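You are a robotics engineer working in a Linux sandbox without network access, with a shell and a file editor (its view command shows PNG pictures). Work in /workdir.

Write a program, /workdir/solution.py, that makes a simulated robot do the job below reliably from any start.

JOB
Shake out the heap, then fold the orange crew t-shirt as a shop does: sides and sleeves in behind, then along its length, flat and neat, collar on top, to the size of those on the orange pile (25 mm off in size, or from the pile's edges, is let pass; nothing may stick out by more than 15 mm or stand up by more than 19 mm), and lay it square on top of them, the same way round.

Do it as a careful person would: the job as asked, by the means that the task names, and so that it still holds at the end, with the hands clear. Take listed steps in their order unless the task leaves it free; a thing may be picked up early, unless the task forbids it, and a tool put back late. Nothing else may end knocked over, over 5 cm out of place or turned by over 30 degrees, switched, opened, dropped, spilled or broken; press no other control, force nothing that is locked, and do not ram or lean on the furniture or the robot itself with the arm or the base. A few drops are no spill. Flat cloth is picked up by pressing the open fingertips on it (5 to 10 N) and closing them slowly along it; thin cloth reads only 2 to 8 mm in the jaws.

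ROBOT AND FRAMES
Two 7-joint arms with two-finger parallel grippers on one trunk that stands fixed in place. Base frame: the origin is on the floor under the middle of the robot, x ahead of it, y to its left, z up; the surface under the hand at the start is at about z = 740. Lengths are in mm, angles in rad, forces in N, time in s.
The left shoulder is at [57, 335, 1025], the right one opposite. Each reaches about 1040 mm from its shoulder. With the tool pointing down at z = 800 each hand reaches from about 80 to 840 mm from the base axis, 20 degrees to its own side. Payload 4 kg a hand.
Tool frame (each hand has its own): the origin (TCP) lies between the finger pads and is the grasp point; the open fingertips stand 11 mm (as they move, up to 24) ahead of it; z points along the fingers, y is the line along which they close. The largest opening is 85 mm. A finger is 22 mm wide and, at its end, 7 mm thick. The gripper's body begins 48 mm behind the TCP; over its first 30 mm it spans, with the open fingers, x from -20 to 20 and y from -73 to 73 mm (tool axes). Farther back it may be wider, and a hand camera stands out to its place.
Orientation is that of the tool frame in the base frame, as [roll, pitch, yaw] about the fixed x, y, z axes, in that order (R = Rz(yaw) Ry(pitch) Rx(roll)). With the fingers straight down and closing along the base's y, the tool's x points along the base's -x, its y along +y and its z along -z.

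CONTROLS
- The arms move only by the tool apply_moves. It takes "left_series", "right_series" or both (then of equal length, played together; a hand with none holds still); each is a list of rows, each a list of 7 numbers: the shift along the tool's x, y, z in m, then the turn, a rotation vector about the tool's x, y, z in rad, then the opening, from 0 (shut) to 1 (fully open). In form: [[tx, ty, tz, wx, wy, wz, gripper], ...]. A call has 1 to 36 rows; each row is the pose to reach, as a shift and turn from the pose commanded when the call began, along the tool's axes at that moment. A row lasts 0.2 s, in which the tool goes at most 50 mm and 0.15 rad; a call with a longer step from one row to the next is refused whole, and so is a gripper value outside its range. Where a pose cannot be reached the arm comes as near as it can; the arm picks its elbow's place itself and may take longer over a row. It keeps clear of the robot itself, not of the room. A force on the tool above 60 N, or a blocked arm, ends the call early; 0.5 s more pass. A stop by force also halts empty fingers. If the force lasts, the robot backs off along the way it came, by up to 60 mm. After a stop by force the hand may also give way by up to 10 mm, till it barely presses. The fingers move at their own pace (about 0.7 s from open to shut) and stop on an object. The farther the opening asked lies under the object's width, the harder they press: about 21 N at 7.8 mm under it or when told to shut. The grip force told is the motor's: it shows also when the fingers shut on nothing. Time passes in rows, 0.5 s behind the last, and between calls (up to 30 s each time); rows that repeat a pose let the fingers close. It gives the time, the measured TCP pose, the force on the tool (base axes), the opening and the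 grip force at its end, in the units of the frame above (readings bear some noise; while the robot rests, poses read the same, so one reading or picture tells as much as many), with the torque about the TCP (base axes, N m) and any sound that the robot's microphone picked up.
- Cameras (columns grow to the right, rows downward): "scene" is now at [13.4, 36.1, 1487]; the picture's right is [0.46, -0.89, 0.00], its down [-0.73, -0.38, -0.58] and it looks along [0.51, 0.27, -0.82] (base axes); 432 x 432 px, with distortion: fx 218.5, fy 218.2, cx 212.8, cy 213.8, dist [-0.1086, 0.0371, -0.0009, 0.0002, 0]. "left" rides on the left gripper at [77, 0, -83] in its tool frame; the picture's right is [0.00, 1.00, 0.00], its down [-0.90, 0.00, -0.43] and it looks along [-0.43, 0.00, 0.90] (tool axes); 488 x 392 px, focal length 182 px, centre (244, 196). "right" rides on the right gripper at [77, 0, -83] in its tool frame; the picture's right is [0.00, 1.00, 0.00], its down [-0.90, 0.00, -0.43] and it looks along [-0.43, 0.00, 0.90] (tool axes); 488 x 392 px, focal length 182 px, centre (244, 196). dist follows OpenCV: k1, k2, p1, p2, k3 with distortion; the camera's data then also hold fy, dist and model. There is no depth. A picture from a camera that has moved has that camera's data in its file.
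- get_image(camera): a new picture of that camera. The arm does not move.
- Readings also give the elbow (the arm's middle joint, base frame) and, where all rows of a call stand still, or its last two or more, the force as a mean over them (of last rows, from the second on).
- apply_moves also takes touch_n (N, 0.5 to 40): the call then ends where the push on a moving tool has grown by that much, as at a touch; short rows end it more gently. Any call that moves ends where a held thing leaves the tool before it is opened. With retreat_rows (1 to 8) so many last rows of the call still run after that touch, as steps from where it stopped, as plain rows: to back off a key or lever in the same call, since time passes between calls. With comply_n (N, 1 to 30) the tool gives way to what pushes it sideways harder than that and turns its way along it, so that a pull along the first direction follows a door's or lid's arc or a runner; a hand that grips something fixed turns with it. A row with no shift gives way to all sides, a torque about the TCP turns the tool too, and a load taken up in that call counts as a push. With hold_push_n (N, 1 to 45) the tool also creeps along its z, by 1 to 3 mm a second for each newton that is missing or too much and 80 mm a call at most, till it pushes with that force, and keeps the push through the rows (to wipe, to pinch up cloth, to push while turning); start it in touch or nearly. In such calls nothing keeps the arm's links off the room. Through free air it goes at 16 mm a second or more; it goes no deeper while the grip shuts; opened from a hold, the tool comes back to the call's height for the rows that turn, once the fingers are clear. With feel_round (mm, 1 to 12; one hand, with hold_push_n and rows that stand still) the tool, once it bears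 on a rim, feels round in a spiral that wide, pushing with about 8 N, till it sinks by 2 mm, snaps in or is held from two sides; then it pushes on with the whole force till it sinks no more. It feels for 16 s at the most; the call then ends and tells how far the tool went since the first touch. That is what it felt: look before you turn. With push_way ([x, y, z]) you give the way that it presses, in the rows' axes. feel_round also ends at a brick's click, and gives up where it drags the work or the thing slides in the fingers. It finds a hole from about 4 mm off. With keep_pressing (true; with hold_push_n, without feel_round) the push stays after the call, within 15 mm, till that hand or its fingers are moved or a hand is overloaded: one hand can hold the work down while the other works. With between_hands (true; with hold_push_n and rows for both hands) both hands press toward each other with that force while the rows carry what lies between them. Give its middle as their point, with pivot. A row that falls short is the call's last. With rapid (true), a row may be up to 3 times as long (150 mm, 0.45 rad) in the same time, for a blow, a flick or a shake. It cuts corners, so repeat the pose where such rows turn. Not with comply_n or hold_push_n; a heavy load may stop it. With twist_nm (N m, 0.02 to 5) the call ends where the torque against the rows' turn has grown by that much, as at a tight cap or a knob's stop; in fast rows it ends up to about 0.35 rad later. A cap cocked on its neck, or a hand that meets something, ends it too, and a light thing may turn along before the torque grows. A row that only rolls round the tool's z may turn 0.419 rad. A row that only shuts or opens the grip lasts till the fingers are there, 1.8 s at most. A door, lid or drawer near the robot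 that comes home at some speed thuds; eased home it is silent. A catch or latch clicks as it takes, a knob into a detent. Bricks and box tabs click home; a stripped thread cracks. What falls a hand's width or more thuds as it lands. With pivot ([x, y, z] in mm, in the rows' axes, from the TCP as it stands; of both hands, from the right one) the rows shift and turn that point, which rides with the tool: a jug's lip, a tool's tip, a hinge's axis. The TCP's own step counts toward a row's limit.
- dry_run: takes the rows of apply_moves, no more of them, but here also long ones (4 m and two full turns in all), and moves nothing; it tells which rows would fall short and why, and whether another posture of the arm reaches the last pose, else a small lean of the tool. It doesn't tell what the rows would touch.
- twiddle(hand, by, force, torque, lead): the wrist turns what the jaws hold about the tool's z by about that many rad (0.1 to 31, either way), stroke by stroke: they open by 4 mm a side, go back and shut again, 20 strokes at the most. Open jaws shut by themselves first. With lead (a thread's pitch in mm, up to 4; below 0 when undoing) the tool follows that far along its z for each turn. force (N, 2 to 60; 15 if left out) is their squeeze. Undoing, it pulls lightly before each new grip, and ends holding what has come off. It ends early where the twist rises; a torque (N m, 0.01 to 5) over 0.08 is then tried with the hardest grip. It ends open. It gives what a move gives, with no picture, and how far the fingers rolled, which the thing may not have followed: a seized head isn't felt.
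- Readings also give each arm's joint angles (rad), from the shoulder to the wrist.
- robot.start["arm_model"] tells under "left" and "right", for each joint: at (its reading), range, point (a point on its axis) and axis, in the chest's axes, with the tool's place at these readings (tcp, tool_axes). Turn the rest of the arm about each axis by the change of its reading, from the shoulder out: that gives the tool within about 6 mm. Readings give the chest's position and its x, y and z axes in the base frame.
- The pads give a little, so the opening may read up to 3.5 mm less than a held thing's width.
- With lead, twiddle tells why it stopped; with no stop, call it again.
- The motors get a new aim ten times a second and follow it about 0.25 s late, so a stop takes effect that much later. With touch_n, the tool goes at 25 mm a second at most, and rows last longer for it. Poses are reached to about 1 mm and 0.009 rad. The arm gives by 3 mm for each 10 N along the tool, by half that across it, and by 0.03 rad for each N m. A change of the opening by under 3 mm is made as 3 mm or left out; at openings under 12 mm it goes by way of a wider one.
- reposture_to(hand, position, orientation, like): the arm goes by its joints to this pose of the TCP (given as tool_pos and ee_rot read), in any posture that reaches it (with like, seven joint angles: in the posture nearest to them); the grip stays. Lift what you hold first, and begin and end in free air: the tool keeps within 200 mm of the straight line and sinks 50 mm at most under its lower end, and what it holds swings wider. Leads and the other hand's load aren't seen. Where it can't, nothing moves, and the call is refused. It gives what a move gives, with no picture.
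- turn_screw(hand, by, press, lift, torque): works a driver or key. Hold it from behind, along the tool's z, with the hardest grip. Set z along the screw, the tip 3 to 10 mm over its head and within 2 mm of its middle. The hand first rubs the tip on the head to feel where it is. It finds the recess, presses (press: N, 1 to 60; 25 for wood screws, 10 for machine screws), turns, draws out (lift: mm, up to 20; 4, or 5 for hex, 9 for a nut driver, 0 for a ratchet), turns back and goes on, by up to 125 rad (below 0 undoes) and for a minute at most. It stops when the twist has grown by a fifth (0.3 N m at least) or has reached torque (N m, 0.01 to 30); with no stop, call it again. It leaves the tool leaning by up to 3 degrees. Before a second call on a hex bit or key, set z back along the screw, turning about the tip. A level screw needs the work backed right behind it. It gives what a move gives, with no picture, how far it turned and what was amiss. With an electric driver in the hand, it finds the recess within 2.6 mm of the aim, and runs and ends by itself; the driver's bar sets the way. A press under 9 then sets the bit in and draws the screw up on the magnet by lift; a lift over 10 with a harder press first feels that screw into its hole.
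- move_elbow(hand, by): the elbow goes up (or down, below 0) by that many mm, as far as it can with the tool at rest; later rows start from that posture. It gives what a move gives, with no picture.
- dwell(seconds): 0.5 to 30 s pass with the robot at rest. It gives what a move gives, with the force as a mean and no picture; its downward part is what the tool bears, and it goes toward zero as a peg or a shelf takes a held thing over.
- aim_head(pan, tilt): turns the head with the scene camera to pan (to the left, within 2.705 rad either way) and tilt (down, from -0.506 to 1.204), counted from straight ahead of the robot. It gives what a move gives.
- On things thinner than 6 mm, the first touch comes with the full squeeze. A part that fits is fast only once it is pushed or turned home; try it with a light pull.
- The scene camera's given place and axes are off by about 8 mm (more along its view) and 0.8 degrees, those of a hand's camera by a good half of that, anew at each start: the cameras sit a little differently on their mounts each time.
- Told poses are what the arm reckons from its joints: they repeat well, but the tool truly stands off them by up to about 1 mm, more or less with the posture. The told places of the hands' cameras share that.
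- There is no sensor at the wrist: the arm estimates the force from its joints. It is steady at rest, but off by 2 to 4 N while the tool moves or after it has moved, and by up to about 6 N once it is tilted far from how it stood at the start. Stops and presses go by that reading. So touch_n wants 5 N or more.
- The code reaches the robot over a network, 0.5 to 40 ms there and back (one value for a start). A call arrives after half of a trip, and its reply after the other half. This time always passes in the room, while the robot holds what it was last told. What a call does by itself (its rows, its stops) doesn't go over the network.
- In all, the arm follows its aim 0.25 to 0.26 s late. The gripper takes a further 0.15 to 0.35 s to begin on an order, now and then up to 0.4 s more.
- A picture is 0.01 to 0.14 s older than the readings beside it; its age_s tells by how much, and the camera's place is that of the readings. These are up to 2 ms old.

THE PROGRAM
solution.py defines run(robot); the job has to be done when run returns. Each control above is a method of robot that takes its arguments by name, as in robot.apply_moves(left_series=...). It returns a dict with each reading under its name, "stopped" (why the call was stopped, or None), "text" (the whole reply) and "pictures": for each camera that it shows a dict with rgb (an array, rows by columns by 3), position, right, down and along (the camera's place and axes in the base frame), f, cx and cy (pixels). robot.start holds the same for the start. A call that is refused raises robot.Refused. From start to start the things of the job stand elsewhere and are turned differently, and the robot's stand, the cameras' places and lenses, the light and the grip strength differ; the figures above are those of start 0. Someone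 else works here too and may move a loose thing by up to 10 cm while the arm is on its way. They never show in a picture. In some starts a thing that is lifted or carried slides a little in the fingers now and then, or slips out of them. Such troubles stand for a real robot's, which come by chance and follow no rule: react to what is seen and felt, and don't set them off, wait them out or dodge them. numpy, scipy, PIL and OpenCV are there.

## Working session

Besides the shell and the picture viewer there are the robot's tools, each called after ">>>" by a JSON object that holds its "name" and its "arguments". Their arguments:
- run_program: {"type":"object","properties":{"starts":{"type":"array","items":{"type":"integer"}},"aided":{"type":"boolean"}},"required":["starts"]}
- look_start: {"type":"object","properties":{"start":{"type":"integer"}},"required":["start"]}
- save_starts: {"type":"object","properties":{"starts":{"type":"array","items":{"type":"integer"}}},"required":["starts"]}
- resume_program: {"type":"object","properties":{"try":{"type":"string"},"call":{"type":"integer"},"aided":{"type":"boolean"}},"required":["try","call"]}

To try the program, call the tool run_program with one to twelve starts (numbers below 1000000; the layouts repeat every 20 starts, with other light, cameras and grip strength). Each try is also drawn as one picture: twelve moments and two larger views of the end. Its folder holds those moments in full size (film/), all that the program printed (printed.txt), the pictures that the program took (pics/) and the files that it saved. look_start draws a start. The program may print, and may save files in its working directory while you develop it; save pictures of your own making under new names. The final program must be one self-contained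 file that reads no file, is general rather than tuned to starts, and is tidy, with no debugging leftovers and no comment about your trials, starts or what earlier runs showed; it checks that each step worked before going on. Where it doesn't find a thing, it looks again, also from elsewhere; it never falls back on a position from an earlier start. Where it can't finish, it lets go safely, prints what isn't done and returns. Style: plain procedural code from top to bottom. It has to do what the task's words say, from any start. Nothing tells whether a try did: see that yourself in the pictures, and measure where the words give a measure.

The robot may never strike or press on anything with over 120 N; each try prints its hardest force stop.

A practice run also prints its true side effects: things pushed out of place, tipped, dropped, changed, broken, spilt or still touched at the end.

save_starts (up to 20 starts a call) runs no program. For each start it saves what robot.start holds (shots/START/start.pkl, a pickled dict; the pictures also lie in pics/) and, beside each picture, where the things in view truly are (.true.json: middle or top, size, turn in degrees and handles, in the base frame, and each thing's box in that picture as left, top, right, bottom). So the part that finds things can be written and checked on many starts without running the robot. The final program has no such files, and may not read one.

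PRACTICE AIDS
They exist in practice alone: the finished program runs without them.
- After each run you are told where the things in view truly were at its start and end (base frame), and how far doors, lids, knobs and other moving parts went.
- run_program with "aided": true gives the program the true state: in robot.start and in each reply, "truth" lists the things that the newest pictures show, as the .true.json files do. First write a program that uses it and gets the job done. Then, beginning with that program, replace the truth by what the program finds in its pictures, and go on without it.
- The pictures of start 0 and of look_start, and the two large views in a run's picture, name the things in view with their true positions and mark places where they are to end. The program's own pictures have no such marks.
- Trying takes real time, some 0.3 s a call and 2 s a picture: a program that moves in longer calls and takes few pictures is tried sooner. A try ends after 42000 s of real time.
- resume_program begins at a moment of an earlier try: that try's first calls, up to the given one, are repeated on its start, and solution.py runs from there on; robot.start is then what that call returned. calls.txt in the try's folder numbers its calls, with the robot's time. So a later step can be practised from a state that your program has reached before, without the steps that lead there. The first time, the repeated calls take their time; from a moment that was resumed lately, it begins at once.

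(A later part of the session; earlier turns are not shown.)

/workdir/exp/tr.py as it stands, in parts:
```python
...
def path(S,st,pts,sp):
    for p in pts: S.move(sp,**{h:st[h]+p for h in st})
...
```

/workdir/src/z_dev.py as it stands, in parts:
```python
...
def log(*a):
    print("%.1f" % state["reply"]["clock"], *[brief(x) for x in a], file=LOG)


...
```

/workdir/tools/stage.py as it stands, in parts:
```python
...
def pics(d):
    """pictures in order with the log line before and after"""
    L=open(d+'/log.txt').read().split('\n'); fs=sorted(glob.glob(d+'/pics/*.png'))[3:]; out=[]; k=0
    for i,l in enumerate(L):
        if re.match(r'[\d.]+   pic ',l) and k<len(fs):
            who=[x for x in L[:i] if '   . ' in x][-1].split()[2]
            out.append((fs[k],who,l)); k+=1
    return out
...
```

View /workdir/view/fv.png

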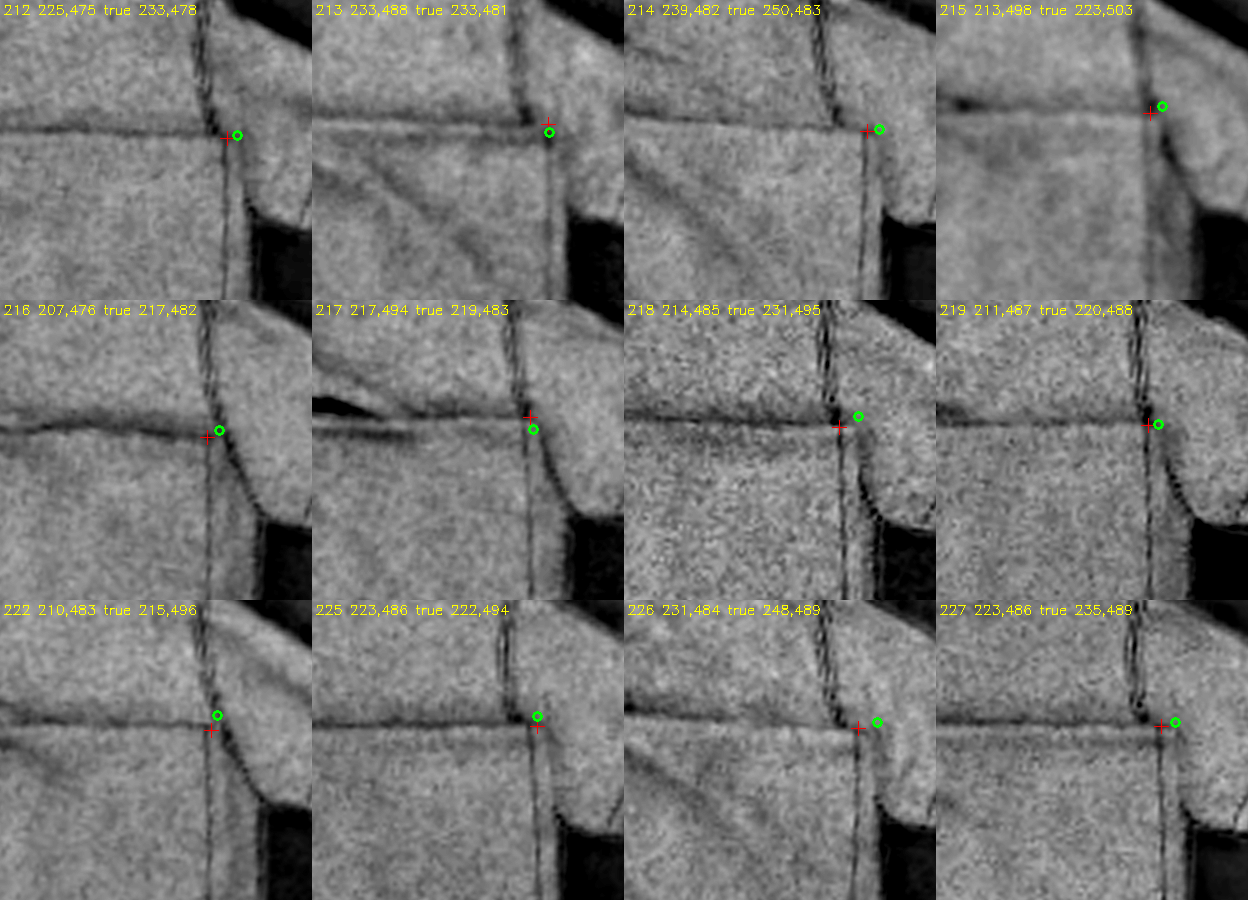

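```bash
cd /workdir; ls runs/018_start222/film runs/018_start222/pics runs/018_start219/film; grep -n "pic " runs/018_start222/log.txt | cut -c1-260 | tail -12; cat tools/stage.py
```

```text
runs/018_start219/film:
00_0s.png
01_11s.png
02_18s.png
03_25s.png
04_39s.png
05_47s.png
06_55s.png
07_65s.png
08_76s.png
09_88s.png
10_93s.png
11_103s.png

runs/018_start222/film:
00_0s.png
01_11s.png
02_22s.png
03_38s.png
04_44s.png
05_54s.png
06_64s.png
07_78s.png
08_83s.png
09_97s.png
10_105s.png
11_114s.png

runs/018_start222/pics:
000_left.json
000_left.png
000_right.json
000_right.png
000_scene.json
000_scene.png
005_right.json
005_right.png
007_right.json
007_right.png
009_left.json
009_left.png
010_right.json
010_right.png
020_scene.json
020_scene.png
022_left.json
022_left.png
033_scene.json
033_scene.png
035_scene.json
035_scene.png
041_left.json
041_left.png
042_scene.json
042_scene.png
053_scene.json
053_scene.png
055_left.json
055_left.png
066_scene.json
066_scene.png
068_scene.json
068_scene.png
074_left.json
074_left.png
9:8.6   pic right {centre=[446,253,784] corners=[[357,324,743],[381,108,747],[555,181,750],[510,328,801]] top_z=884 own_corners=[[353,245,743],[457,271,742],[366,128,752],[378,312,741]] lies_open=0.12 neck=[556,221,744]}
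18:22.5   pic scene {centre=[476,285,1214] corners=[[416,232,1052],[524,214,988],[549,332,910],[395,346,1226]] top_z=1580 own_corners=[[492,338,847],[467,230,1078],[456,283,1526],[451,218,959]] lies_open=0.06 neck=[410,332,1301]}
21:26.4   pic left {centre=[762,154,871] corners=[[566,133,747],[870,72,1139],[879,149,1123],[596,334,756]] top_z=1186 own_corners=[[589,327,747],[661,124,766],[847,102,1129],[562,147,754]] lies_open=0.16 neck=[826,194,908]}
32:44.2   pic scene {centre=[548,292,1299] corners=[[524,710,1446],[523,-30,1441],[561,-29,1457],[538,710,1433]] top_z=1476 own_corners=[[533,711,1442],[536,367,1141],[530,-4.00,1420],[538,401,994]] lies_open=0.12 neck=[534,76,1183]}
36:46.6   pic scene {centre=[297,425,1047] corners=[[194,125,1196],[266,112,1201],[375,836,1198],[372,839,1198]] top_z=1218 own_corners=[[375,836,1198],[295,510,890],[214,132,1188],[277,545,749]] lies_open=0.12 neck=[234,220,926]}
41:58.1   pic left {centre=[490,250,751] corners=[[228,236,739],[429,-72,816],[844,493,760],[367,548,746]] top_z=827 own_corners=[[839,501,750],[411,408,753],[376,-34,799],[369,513,741]] lies_open=0.57 neck=[262,164,742]}
42:58.1   pic scene {centre=[490,250,751] corners=[[228,236,739],[429,-72,816],[844,493,760],[367,548,746]] top_z=827 own_corners=[[839,501,750],[411,408,753],[376,-34,799],[369,513,741]] lies_open=0.57 neck=[262,164,742]}
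58:78.1   pic scene {centre=[475,288,1194] corners=[[419,217,1214],[525,222,1039],[568,352,973],[421,353,987]] top_z=1574 own_corners=[[483,237,819],[536,265,1050],[458,286,1526],[429,354,935]] lies_open=0.06 neck=[433,228,1283]}
61:81.2   pic left {centre=[816,125,926] corners=[[590,105,748],[923,18,767],[873,201,769],[562,188,750]] top_z=1288 own_corners=[[562,188,750],[923,18,767],[851,104,1241],[743,257,749]] lies_open=0.15 neck=[790,70,1000]}
72:97.1   pic scene {centre=[560,299,1292] corners=[[525,719,1451],[526,-30,1438],[569,-24,1435],[534,719,1443]] top_z=1454 own_corners=[[525,719,1451],[552,380,1124],[531,-2.00,1418],[567,431,1003]] lies_open=0.15 neck=[610,96,1178]}
76:99.5   pic scene {centre=[303,426,1023] corners=[[194,124,1169],[256,108,1166],[373,847,1188],[373,847,1188]] top_z=1189 own_corners=[[373,847,1188],[320,504,859],[214,133,1166],[309,570,741]] lies_open=0.13 neck=[295,222,892]}
81:108.8   pic left {centre=[483,260,751] corners=[[276,94,742],[390,-61,797],[842,483,747],[352,563,745]] top_z=821 own_corners=[[838,509,742],[401,427,747],[362,-21,796],[342,540,744]] lies_open=0.49 neck=[312,168,742]}
"""stage.py NAME COLS N x0 x1 y0 y1 res DIR... : ortho crop of the N-th left picture after the first diagonal look"""
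import sys,glob,re,os; sys.path[:0]=['/workdir/tools']
import numpy as np, cv2, vz
def pics(d):
    """pictures in order with the log line before and after"""
    L=open(d+'/log.txt').read().split('\n'); fs=sorted(glob.glob(d+'/pics/*.png'))[3:]; out=[]; k=0
    for i,l in enumerate(L):
        if re.match(r'[\d.]+   pic ',l) and k<len(fs):
            who=[x for x in L[:i] if '   . ' in x][-1].split()[2]
            out.append((fs[k],who,l)); k+=1
    return out
if __name__=='__main__':
    n,c,who,cam,idx=sys.argv[1],int(sys.argv[2]),sys.argv[3],sys.argv[4],int(sys.argv[5]); x0,x1,y0,y1,res,z=map(float,sys.argv[6:12]); ims=[]
    for d in sys.argv[12:]:
        if not os.path.exists(d+'/film.png'): continue
        f=[f for f,w,l in pics(d) if re.search(who,w) and f.endswith(cam+'.png')]
        if not -len(f)<=idx<len(f): continue
        f=f[idx]; im=vz.ortho(vz.load(f),z,x0,x1,y0,y1,res,True).copy()
        cv2.putText(im,f.split('start')[-1].replace('/pics',''),(30,26),0,.5,(255,255,255)); ims.append(im)
    while len(ims)%c: ims.append(ims[0]*0)
    vz.save(np.vstack([np.hstack(ims[i:i+c]) for i in range(0,len(ims),c)]),n)
```

View /workdir/runs/018_start222/film.png

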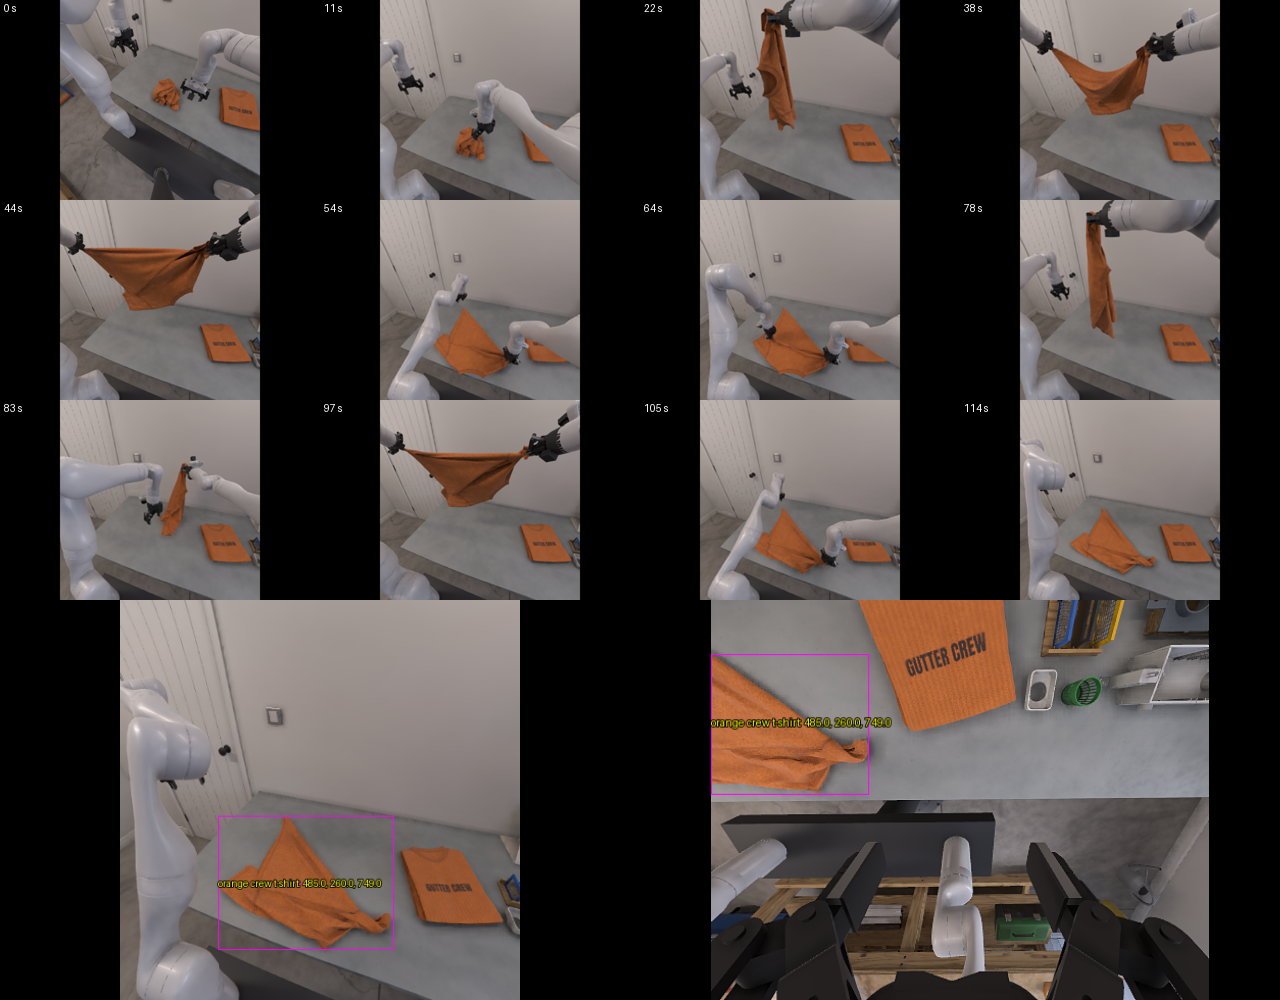

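```bash
cd /workdir; python3 - <<'E'
import glob,re,numpy as np
rows=[]
for d in sorted(glob.glob('runs/01[4-8]_*')):
    L=open(d+'/log.txt').read().split('\n')
    i=[k for k,l in enumerate(L) if ' flap ' in l]
    if not i: continue
    i=i[0]
    c=[l for l in L[:i] if ' crease ' in l][-1]; hold=np.array(eval(c.split()[-1]),float)
    s=[l for l in L[i:] if 'swing_over<open_flap' in l]
    if not s: continue
    first=[k for k in range(i,len(L)) if 'swing_over<open_flap' in L[k]][0]
    last=first
    while 'swing_over<open_flap' in L[last+1]: last+=1
    w0=re.search(r' w([\d.]+)',L[first-1])[1]; F0=re.search(r'F(\[.*?\])',L[first-1])[1]
    m=re.search(r'l \[(.*?)\] F(\[.*?\]) w([\d.]+)',L[last])
    nxt=[l for l in L[last:] if 'own_corners' in l][0]
    fit=re.search(r'origin=\[(.*?),(.*?)\] angle=(\S+)',[l for l in L[:i] if ' FIT ' in l][-1]) 
    rows.append((np.hypot(*(hold-[-168,30])),d[-3:],hold,w0,m[3],F0,m[2])) if True else None
for r in sorted(rows,key=lambda r:r[0]): print('%.0f'%r[0],*r[1:])
E
```

```text
Traceback (most recent call last):
  File "<stdin>", line 16, in <module>
IndexError: list index out of range
```

```bash
cd /workdir; python3 - <<'E'
import glob,re,numpy as np
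rows=[]
for d in sorted(glob.glob('runs/01[4-8]_*')):
    L=open(d+'/log.txt').read().split('\n')
    i=[k for k,l in enumerate(L) if ' flap ' in l]
    if not i: continue
    i=i[0]
    c=[l for l in L[:i] if ' crease ' in l][-1]; hold=np.array(eval(c.split()[-1]),float)
    s=[l for l in L[i:] if 'swing_over<open_flap' in l]
    if not s: continue
    first=[k for k in range(i,len(L)) if 'swing_over<open_flap' in L[k]][0]
    last=first
    while 'swing_over<open_flap' in L[last+1]: last+=1
    w0=re.search(r' w([\d.]+)',L[first-1])[1]; F0=re.search(r'F(\[.*?\])',L[first-1])[1]
    m=re.search(r'l \[(.*?)\] F(\[.*?\]) w([\d.]+)',L[last])
    rows.append((np.hypot(*(hold-[-168,30])),d[-3:],hold,w0,m[3],F0,m[2]))
for r in sorted(rows,key=lambda r:r[0]): print('%.0f'%r[0],*r[1:])
E
```

```text
520 169 [-270.  540.] 1.5 0.4 [2, -1, -3] [0, 0, -1]
523 213 [-295.  537.] 2.4 2.0 [1, -1, 0] [-1, -2, 0]
525 167 [-282.  542.] 1.5 0.0 [0, 1, -1] [2, 2, 0]
525 212 [-273.  544.] 2.9 2.4 [1, -3, -2] [-1, -2, -4]
525 171 [-270.  545.] 1.9 1.9 [0, -2, -1] [-3, 0, 0]
527 191 [-291.  542.] 2.3 2.3 [0, 2, -1] [-1, 0, 2]
528 225 [-303.  540.] 1.9 1.9 [0, 1, -1] [0, 1, 2]
530 211 [-278.  548.] 2.4 2.4 [1, -1, -1] [0, -1, -1]
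530 187 [-271.  550.] 3.0 3.0 [0, -1, 0] [-5, 2, 1]
530 173 [-273.  550.] 2.4 2.4 [-1, 0, -2] [-4, 3, -2]
531 170 [-314.  541.] 2.4 2.4 [0, 0, 3] [-3, -1, 0]
532 207 [-259.  554.] 2.2 2.2 [-1, 1, -2] [-2, 0, 0]
532 174 [-290.  548.] 2.4 2.1 [1, 0, -2] [0, -1, -1]
533 206 [-297.  547.] 2.0 2.0 [-1, 1, -2] [-1, 0, 0]
534 205 [-269.  554.] 3.0 3.0 [-1, 0, -3] [-2, 0, -2]
535 214 [-273.  555.] 3.5 3.5 [1, 0, 1] [-3, 0, 2]
537 190 [-293.  552.] 2.1 2.1 [1, 1, 1] [0, 1, 0]
538 200 [-264.  559.] 2.4 2.4 [1, 1, -1] [-1, 0, 0]
538 227 [-290.  554.] 2.3 2.1 [1, 0, -2] [-2, 0, -1]
538 189 [-287.  555.] 2.4 2.4 [-1, 1, 0] [-4, 2, 1]
542 168 [-240.  567.] 2.4 1.9 [1, 2, 0] [-3, 3, 0]
543 218 [-233.  569.] 2.1 2.1 [1, 0, 1] [-2, 0, 2]
543 210 [-273.  563.] 3.5 3.5 [0, 0, 1] [-3, 0, -1]
543 186 [-300.  557.] 2.4 2.0 [0, 2, 0] [-2, 1, 2]
546 176 [-250.  570.] 2.8 2.8 [-2, 0, -2] [-3, -1, -2]
546 209 [-301.  560.] 4.0 4.0 [-1, 0, 0] [-2, 0, 0]
546 217 [-245.  571.] 3.6 3.6 [0, 2, -1] [-3, 0, 1]
547 184 [-248.  571.] 3.9 3.6 [0, 0, 0] [-2, 0, 0]
548 203 [-231.  574.] 1.9 1.9 [0, -1, -1] [-3, 0, -1]
549 185 [-298.  563.] 2.4 2.4 [-1, 0, -2] [-2, 1, -1]
549 160 [-247.  573.] 3.5 2.9 [1, -1, 0] [-3, -4, 2]
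549 178 [-240.  574.] 2.8 2.8 [-1, -1, -1] [-5, 0, -1]
549 226 [-277.  568.] 2.9 2.9 [0, -1, 0] [-3, 0, -1]
550 164 [-247.  574.] 2.7 2.7 [0, -1, -2] [0, 0, -1]
550 188 [-261.  572.] 2.1 2.1 [0, 1, -1] [-2, 0, 0]
550 182 [-236.  576.] 2.1 2.1 [0, -1, 0] [-4, -2, 1]
551 198 [-232.  577.] 3.2 3.2 [-1, -1, 1] [-4, -1, 0]
551 179 [-243.  576.] 5.2 4.8 [0, 2, 0] [-1, 1, -2]
551 201 [-243.  576.] 2.4 2.4 [1, 0, -1] [-2, 1, -1]
553 161 [-228.  580.] 2.7 2.4 [0, 1, 0] [0, -1, -1]
554 197 [-246.  578.] 3.6 3.6 [0, 0, -1] [-3, -2, 0]
554 166 [-273.  574.] 2.0 2.0 [-1, -2, 0] [-4, -1, 1]
555 222 [-235.  581.] 3.5 0.0 [2, 0, -2] [2, 3, 0]
556 172 [-295.  571.] 2.0 2.0 [0, 0, -1] [-1, 1, 1]
556 180 [-250.  580.] 2.0 2.0 [1, 1, 0] [-2, 1, -1]
556 196 [-236.  582.] 2.8 2.8 [0, 2, -1] [-4, -1, -1]
556 195 [-252.  580.] 3.8 3.5 [2, -1, 0] [-4, 0, 0]
556 183 [-238.  582.] 2.0 2.0 [-1, 1, -2] [-2, 0, -2]
557 216 [-244.  582.] 2.9 2.9 [1, 0, 0] [-2, -1, -1]
558 215 [-214.  586.] 2.0 2.0 [-1, 0, -3] [-2, 0, 1]
560 162 [-253.  584.] 3.2 3.2 [2, 0, 0] [-3, -1, -1]
562 163 [-239.  587.] 2.9 2.9 [-1, 0, -4] [-3, 1, 0]
565 208 [-227.  592.] 2.1 2.1 [1, 0, 1] [-4, -3, 0]
565 202 [-217.  593.] 5.2 4.8 [1, 0, -2] [-5, -4, -1]
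571 204 [-237.  597.] 3.2 2.9 [0, 2, -2] [-1, -1, 1]
575 177 [-242.  600.] 2.3 2.3 [-1, -1, -1] [-3, 0, 0]
```

```bash
cd /workdir; cat tools/truebox.py; python3 tools/truebox.py runs/018_start??? 2>&1 | cut -c1-200; for n in 212 213 214 215 216 217 218 225 226 227; do echo == $n; awk '/ hem -?[0-9]/{f=1} / packet /{f=0} f' runs/018_start$n/log.txt | grep -E "follow|short|pic scene|swing_over|pinch \{" | sed -E 's/corners=\[\[[^]]*\],\[[^]]*\],\[[^]]*\],\[[^]]*\]\] top_z=[0-9]+ //; s/q\[.*//; s/lies_open=[0-9.]+//' | cut -c1-170; done
```

```text
"""truebox.py NAME DIRS: first and last picture of the pile with the true boxes"""
import sys,re,glob; sys.path[:0]=['/workdir/tools']
import numpy as np, cv2, vz
from stage import pics
cols=[]
for d in sys.argv[2:]:
    s=int(d.split('start')[1])
    import json
    T=[t for t in json.load(open('/workdir/shots/%d/pics/000_scene.true.json'%(s%20)))['things'] if t['name'].startswith('folded')] if 0 else None
    L=open(d+'/log.txt').read()
    B=re.findall(r'centre=\[([-\d.]+),([-\d.]+),[-\d.]+\] size=\[286,372,20\] yaw=([-\d.]+)',L)[-2:]
    B=np.array(B,float); o=B[0,:2]; a=np.radians(B[0,2]+90)
    P=[f for f,w,_ in pics(d) if f.endswith('right.png') and re.search('picture_from_above',w)]
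    row=[]
    for f,z in ((P[0] if len(P)<4 else [f for f,w,_ in pics(d) if 'picture_from_above<find_pile' in w][0],775),(P[-1],795)):
        U,V=np.meshgrid(np.arange(230,-230,-1.0),np.arange(190,-190,-1.0),indexing='ij')
        X=o[0]+np.cos(a)*U-np.sin(a)*V; Y=o[1]+np.sin(a)*U+np.cos(a)*V
        pic=vz.load(f); uv=np.nan_to_num(vz.project(pic,np.stack([X,Y,np.full_like(X,z)],-1)),nan=-9).astype(np.float32)
        im=cv2.remap(pic['rgb'],uv[...,0],uv[...,1],cv2.INTER_CUBIC)
        for b,c in zip(B,((0,255,255),(0,0,255))):
            t=np.radians(b[2]+90); R=np.array([[np.cos(t),np.sin(t)],[-np.sin(t),np.cos(t)]])
            q=np.array([[186,143],[186,-143],[-186,-143],[-186,143]])@R+b[:2]-o
            q=q@np.array([[np.cos(a),-np.sin(a)],[np.sin(a),np.cos(a)]])
            cv2.polylines(im,[np.c_[190-q[:,1],230-q[:,0]].round().astype(np.int32)],True,c,1)
        cv2.putText(im,d[-3:],(5,14),0,.5,(255,255,255)); row.append(im)
    cols.append(np.vstack(row))
n=4
while len(cols)%n and len(cols)>n: cols.append(cols[0]*0)
vz.save(np.vstack([np.hstack(cols[i:i+n]) for i in range(0,len(cols),n)]),sys.argv[1])
Traceback (most recent call last):
  File "/workdir/tools/truebox.py", line 12, in <module>
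    B=np.array(B,float); o=B[0,:2]; a=np.radians(B[0,2]+90)
                           ~^^^^^^
IndexError: too many indices for array: array is 1-dimensional, but 2 were indexed
== 212
93.7 pinch {left=[888,243]} 74 0
101.7   pic scene {centre=[550,206,750] own_corners=[[885,239,795],[891,241,765],[442,142,770],[410,148,790]]  neck=[256,178,742]}
104.6   . swing_over<fold_length 12 | l [383,190,803] F[2, -2, -1] w5.1 lag3 
104.6   pic scene {centre=[441,193,757] own_corners=[[389,192,806],[377,178,777],[435,142,769],[399,148,770]]  neck=[256,178,742]}
104.6 follow [-1.35,2.56,-0.13] 74 91 95
104.6 short 24 [-5.59,536] [nan,nan,nan,nan,26,25,24,23,20,17]
105.8   . swing_over<fold_length 3 | l [339,189,803] F[2, -2, -1] w5.1 lag4 
105.8   pic scene {centre=[418,189,758] own_corners=[[346,190,806],[333,176,777],[408,144,764],[356,147,765]]  neck=[250,175,742]}
105.8 follow [-8,0.02,0.01] 62 85 95
105.8 short 4.10 [-5.59,579] [nan,nan,nan,3.65,4.92,9,6.82,4.10,0.72,-3.12]
== 213
97.5 pinch {left=[865,279]} 60 0
103.8   pic scene {centre=[536,240,752] own_corners=[[866,254,757],[863,270,753],[422,213,768],[409,186,780]]  neck=[249,210,742]}
107.0   . swing_over<fold_length 12 | l [378,254,800] F[3, 1, 3] w6.4 lag3 
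107.0   pic scene {centre=[427,233,758] own_corners=[[386,233,780],[378,233,776],[417,213,764],[399,186,763]]  neck=[249,210,742]}
107.0 follow [-1.17,0.51,0.04] 72 87 93
107.0 short 8 [0.30,519] [nan,nan,nan,8,9,6.15,4.61,5.14,10,11]
108.6   . swing_over<fold_length 2 | l [361,253,799] F[2, 2, 2] w6.4 lag4 
108.6   pic scene {centre=[416,232,758] own_corners=[[369,233,779],[362,233,774],[406,211,765],[386,184,762]]  neck=[243,206,741]}
108.6 follow [-7.45,-1.47,0.25] 66 85 93
108.6 short 3.36 [0.30,535] [nan,nan,nan,0.39,2.21,3.18,2.79,4.24,7.74,9]
== 214
95.3 pinch {left=[913,290]} 74 0
101.9   pic scene {centre=[564,247,751] own_corners=[[904,290,801],[894,287,781],[380,249,769],[446,220,773]]  neck=[266,188,742]}
104.9   . swing_over<fold_length 12 | l [383,237,800] F[2, 2, 2] w5.9 lag3 
104.9   pic scene {centre=[437,232,757] own_corners=[[389,243,808],[368,234,801],[369,250,756],[431,215,761]]  neck=[266,188,742]}
104.9 follow [-1.55,3.35,-0.07] 75 89 96
104.9 short 5.29 [9,552] [nan,nan,nan,5.29,5.29,5.77,5.10,4.85,5.50,4.52]
== 215
95.1 pinch {left=[923,209]} 60 0
111.5 pinch {left=[915,208]} 60 1
117.7   pic scene {centre=[558,171,751] own_corners=[[890,205,790],[896,197,761],[354,135,763],[443,123,781]]  neck=[262,148,742]}
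121.4   . swing_over<fold_length 12 | l [393,145,799] F[3, -1, 0] w4.1 lag4 
121.4   pic scene {centre=[449,155,755] own_corners=[[365,138,810],[375,123,787],[344,142,751],[425,121,766]]  neck=[262,148,742]}
121.4 follow [-2.42,3.12,-0.25] 74 91 93
121.4 short 24 [-13,549] [nan,nan,nan,nan,nan,27,25,24,24,23]
122.5   . swing_over<fold_length 3 | l [347,143,798] F[2, -1, 0] w4.1 lag4 
122.5   pic scene {centre=[409,147,755] own_corners=[[318,136,809],[329,120,786],[302,138,747],[381,115,766]]  neck=[232,149,726]}
122.5 follow [-23,-1.94,-0.25] 33 83 93
122.5 short 3.13 [-13,592] [nan,nan,nan,nan,7.20,6.09,4.23,1.59,0.01,-1.88]
== 216
93.5 pinch {left=[892,268]} 74 0
102.9   pic scene {centre=[554,201,750] own_corners=[[879,243,774],[896,246,747],[351,145,758],[420,146,780]]  neck=[263,157,742]}
106.7   . swing_over<fold_length 12 | l [405,194,799] F[0, 2, 0] w4.8 lag3 
106.7   pic scene {centre=[458,185,755] own_corners=[[394,173,799],[414,175,765],[350,146,756],[417,146,771]]  neck=[263,157,742]}
106.7 follow [-3.54,-0.49,0.03] 73 94 97
106.7 short 35 [1.44,521] [nan,nan,nan,nan,35,35,34,36,38,39]
107.9   . swing_over<fold_length 3 | l [338,184,799] F[1, 1, -1] w4.8 lag3 
107.9   pic scene {centre=[400,175,754] own_corners=[[326,158,799],[349,165,766],[292,132,752],[356,136,773]]  neck=[228,141,713]}
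107.9 follow [-7.80,-6.13,0.28] 19 84 97
107.9 short -21 [1.44,585] [nan,nan,nan,-24,-23,-21,-21,-19,-17,-16]
== 217
105.5 pinch {left=[923,226]} 60 0
116.3 pinch {left=[915,225]} 60 1
120.0   pic scene {centre=[581,189,751] own_corners=[[916,222,765],[893,222,776],[371,176,769],[483,131,771]]  neck=[283,153,742]}
123.6   . swing_over<fold_length 12 | l [410,165,801] F[2, 0, 1] w7.2 lag3 
123.6   pic scene {centre=[454,173,757] own_corners=[[401,150,778],[391,161,797],[369,172,755],[467,128,766]]  neck=[283,153,742]}
123.6 follow [-1.32,2.00,0.40] 83 92 93
123.6 short 5.25 [-7.87,532] [nan,nan,nan,nan,nan,7.09,6.39,5.42,3.49,0.63]
== 218
101.6 pinch {left=[920,179]} 74 0
110.6   pic scene {centre=[567,170,751] own_corners=[[815,144,782],[898,157,751],[369,169,753],[441,113,773]]  neck=[276,156,742]}
113.5   . swing_over<fold_length 12 | l [422,156,799] F[3, 0, 2] w3.2 lag2 
113.5   pic scene {centre=[474,163,758] own_corners=[[572,155,777],[407,124,782],[369,172,752],[425,109,765]]  neck=[276,156,742]}
113.5 follow [-3.55,3.62,0.02] 78 90 93
113.5 short 31 [-6.78,524] [nan,nan,nan,nan,33,33,33,31,28,27]
114.7   . swing_over<fold_length 3 | l [363,157,799] F[1, -2, 0] w3.2 lag3 
114.7   pic scene {centre=[419,159,758] own_corners=[[514,144,777],[347,124,782],[320,174,752],[364,107,765]]  neck=[233,165,726]}
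114.7 follow [-0.84,1.45,-0.14] 32 81 93
114.7 short -30 [-6.78,580] [nan,nan,nan,-23,-26,-28,-29,-32,-35,-39]
== 225
89.7 pinch {left=[899,252]} 60 0
99.5 pinch {left=[891,252]} 60 1
104.0   pic scene {centre=[549,236,750] own_corners=[[884,251,763],[892,240,750],[388,240,771],[375,178,789]]  neck=[258,232,742]}
107.0   . swing_over<fold_length 12 | l [390,242,800] F[1, 2, 3] w4.6 lag2 
107.0   pic scene {centre=[444,232,754] own_corners=[[375,229,781],[386,228,771],[379,237,753],[362,178,784]]  neck=[258,232,742]}
107.0 follow [-2.39,0.79,-0.03] 77 88 94
107.0 short 33 [-2.96,534] [nan,nan,nan,33,32,27,29,34,37,38]
108.2   . swing_over<fold_length 3 | l [329,242,800] F[2, 1, 2] w4.6 lag2 
108.2   pic scene {centre=[385,229,754] own_corners=[[313,229,781],[325,226,771],[320,236,753],[301,178,783]]  neck=[225,228,704]}
108.2 follow [-14,-0.00,0.41] 27 79 94
108.2 short -16 [-2.96,594] [nan,nan,-18,-16,-15,-17,-17,-15,-13,-13]
== 226
97.0 pinch {left=[919,280]} 74 0
103.6   pic scene {centre=[565,243,750] own_corners=[[898,276,798],[911,277,759],[418,247,766],[444,211,785]]  neck=[266,197,742]}
107.3   . swing_over<fold_length 12 | l [396,226,800] F[0, 1, 0] w4.4 lag1 
107.3   pic scene {centre=[456,228,756] own_corners=[[395,232,814],[380,211,778],[414,247,756],[432,212,767]]  neck=[266,197,742]}
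107.3 follow [-1.35,2.28,-0.31] 75 88 94
107.3 short 22 [2.15,544] [nan,nan,nan,20,21,22,22,23,23,22]
108.5   . swing_over<fold_length 3 | l [356,224,800] F[1, -1, -1] w4.4 lag1 
108.5   pic scene {centre=[440,226,757] own_corners=[[355,229,814],[340,209,778],[410,246,759],[411,213,773]]  neck=[266,197,742]}
108.5 follow [-1.64,1.47,-0.31] 71 82 94
108.5 short 0.69 [2.15,584] [nan,nan,0.68,1.97,2.31,2.03,0.98,0.43,0.24,-0.05]
== 227
96.5 pinch {left=[905,251]} 60 0
103.6   pic scene {centre=[555,231,751] own_corners=[[889,252,779],[900,254,758],[439,194,763],[413,184,788]]  neck=[261,213,742]}
106.5   . swing_over<fold_length 12 | l [379,221,800] F[2, 1, -2] w4.7 lag2 
106.5   pic scene {centre=[443,221,757] own_corners=[[370,219,800],[367,207,776],[433,196,762],[392,184,766]]  neck=[261,213,742]}
106.5 follow [-1.25,2.55,-0.06] 65 83 90
106.5 short 25 [-5.48,552] [nan,nan,nan,22,23,24,26,26,26,25]
107.7   . swing_over<fold_length 3 | l [334,221,800] F[1, 1, -3] w4.7 lag2 
107.7   pic scene {centre=[418,219,757] own_corners=[[325,218,800],[322,206,776],[417,194,764],[362,185,767]]  neck=[248,209,742]}
107.7 follow [-14,0.09,-0.06] 57 76 90
107.7 short 7.18 [-5.48,597] [nan,nan,7.60,7.00,7.09,8,8,7.15,6.85,7.09]
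108.7   . swing_over<fold_length 2 | l [308,217,800] F[4, 1, -3] w4.7 lag2 
108.7   pic scene {centre=[398,216,757] own_corners=[[298,215,800],[296,203,777],[401,192,764],[344,183,767]]  neck=[234,207,735]}
108.7 follow [-26,-1.75,-0.02] 41 72 90
108.7 short 0.09 [-5.48,610] [nan,-1.69,0.09,0.33,0.15,1.15,0.79,-0.31,-2.22,-3.19]
```

```bash
cd /workdir; python3 - <<'E'
import sys,glob; sys.path[:0]=['tools']
import numpy as np, cv2
from stage import pics
ims=[]
for n in (212,213,214,215,217,218,225,226):
    P=[f for f,w,l in pics('runs/018_start%d'%n) if w.startswith('lift_onto_pile') and 'scene' in f]
    row=[]
    for f,(x0,y0) in zip(P[:2],((110,150),(230,130))):
        im=cv2.imread(f)[y0:y0+170,x0:x0+170]; im=cv2.resize(im,None,fx=2,fy=2,interpolation=cv2.INTER_CUBIC); cv2.putText(im,str(n),(3,14),0,.5,(255,255,255)); row.append(im)
    ims.append(np.hstack(row))
cv2.imwrite('view/hg.png',np.vstack([np.hstack(ims[i:i+2]) for i in range(0,8,2)]))
E
```

```text
(no output)
```

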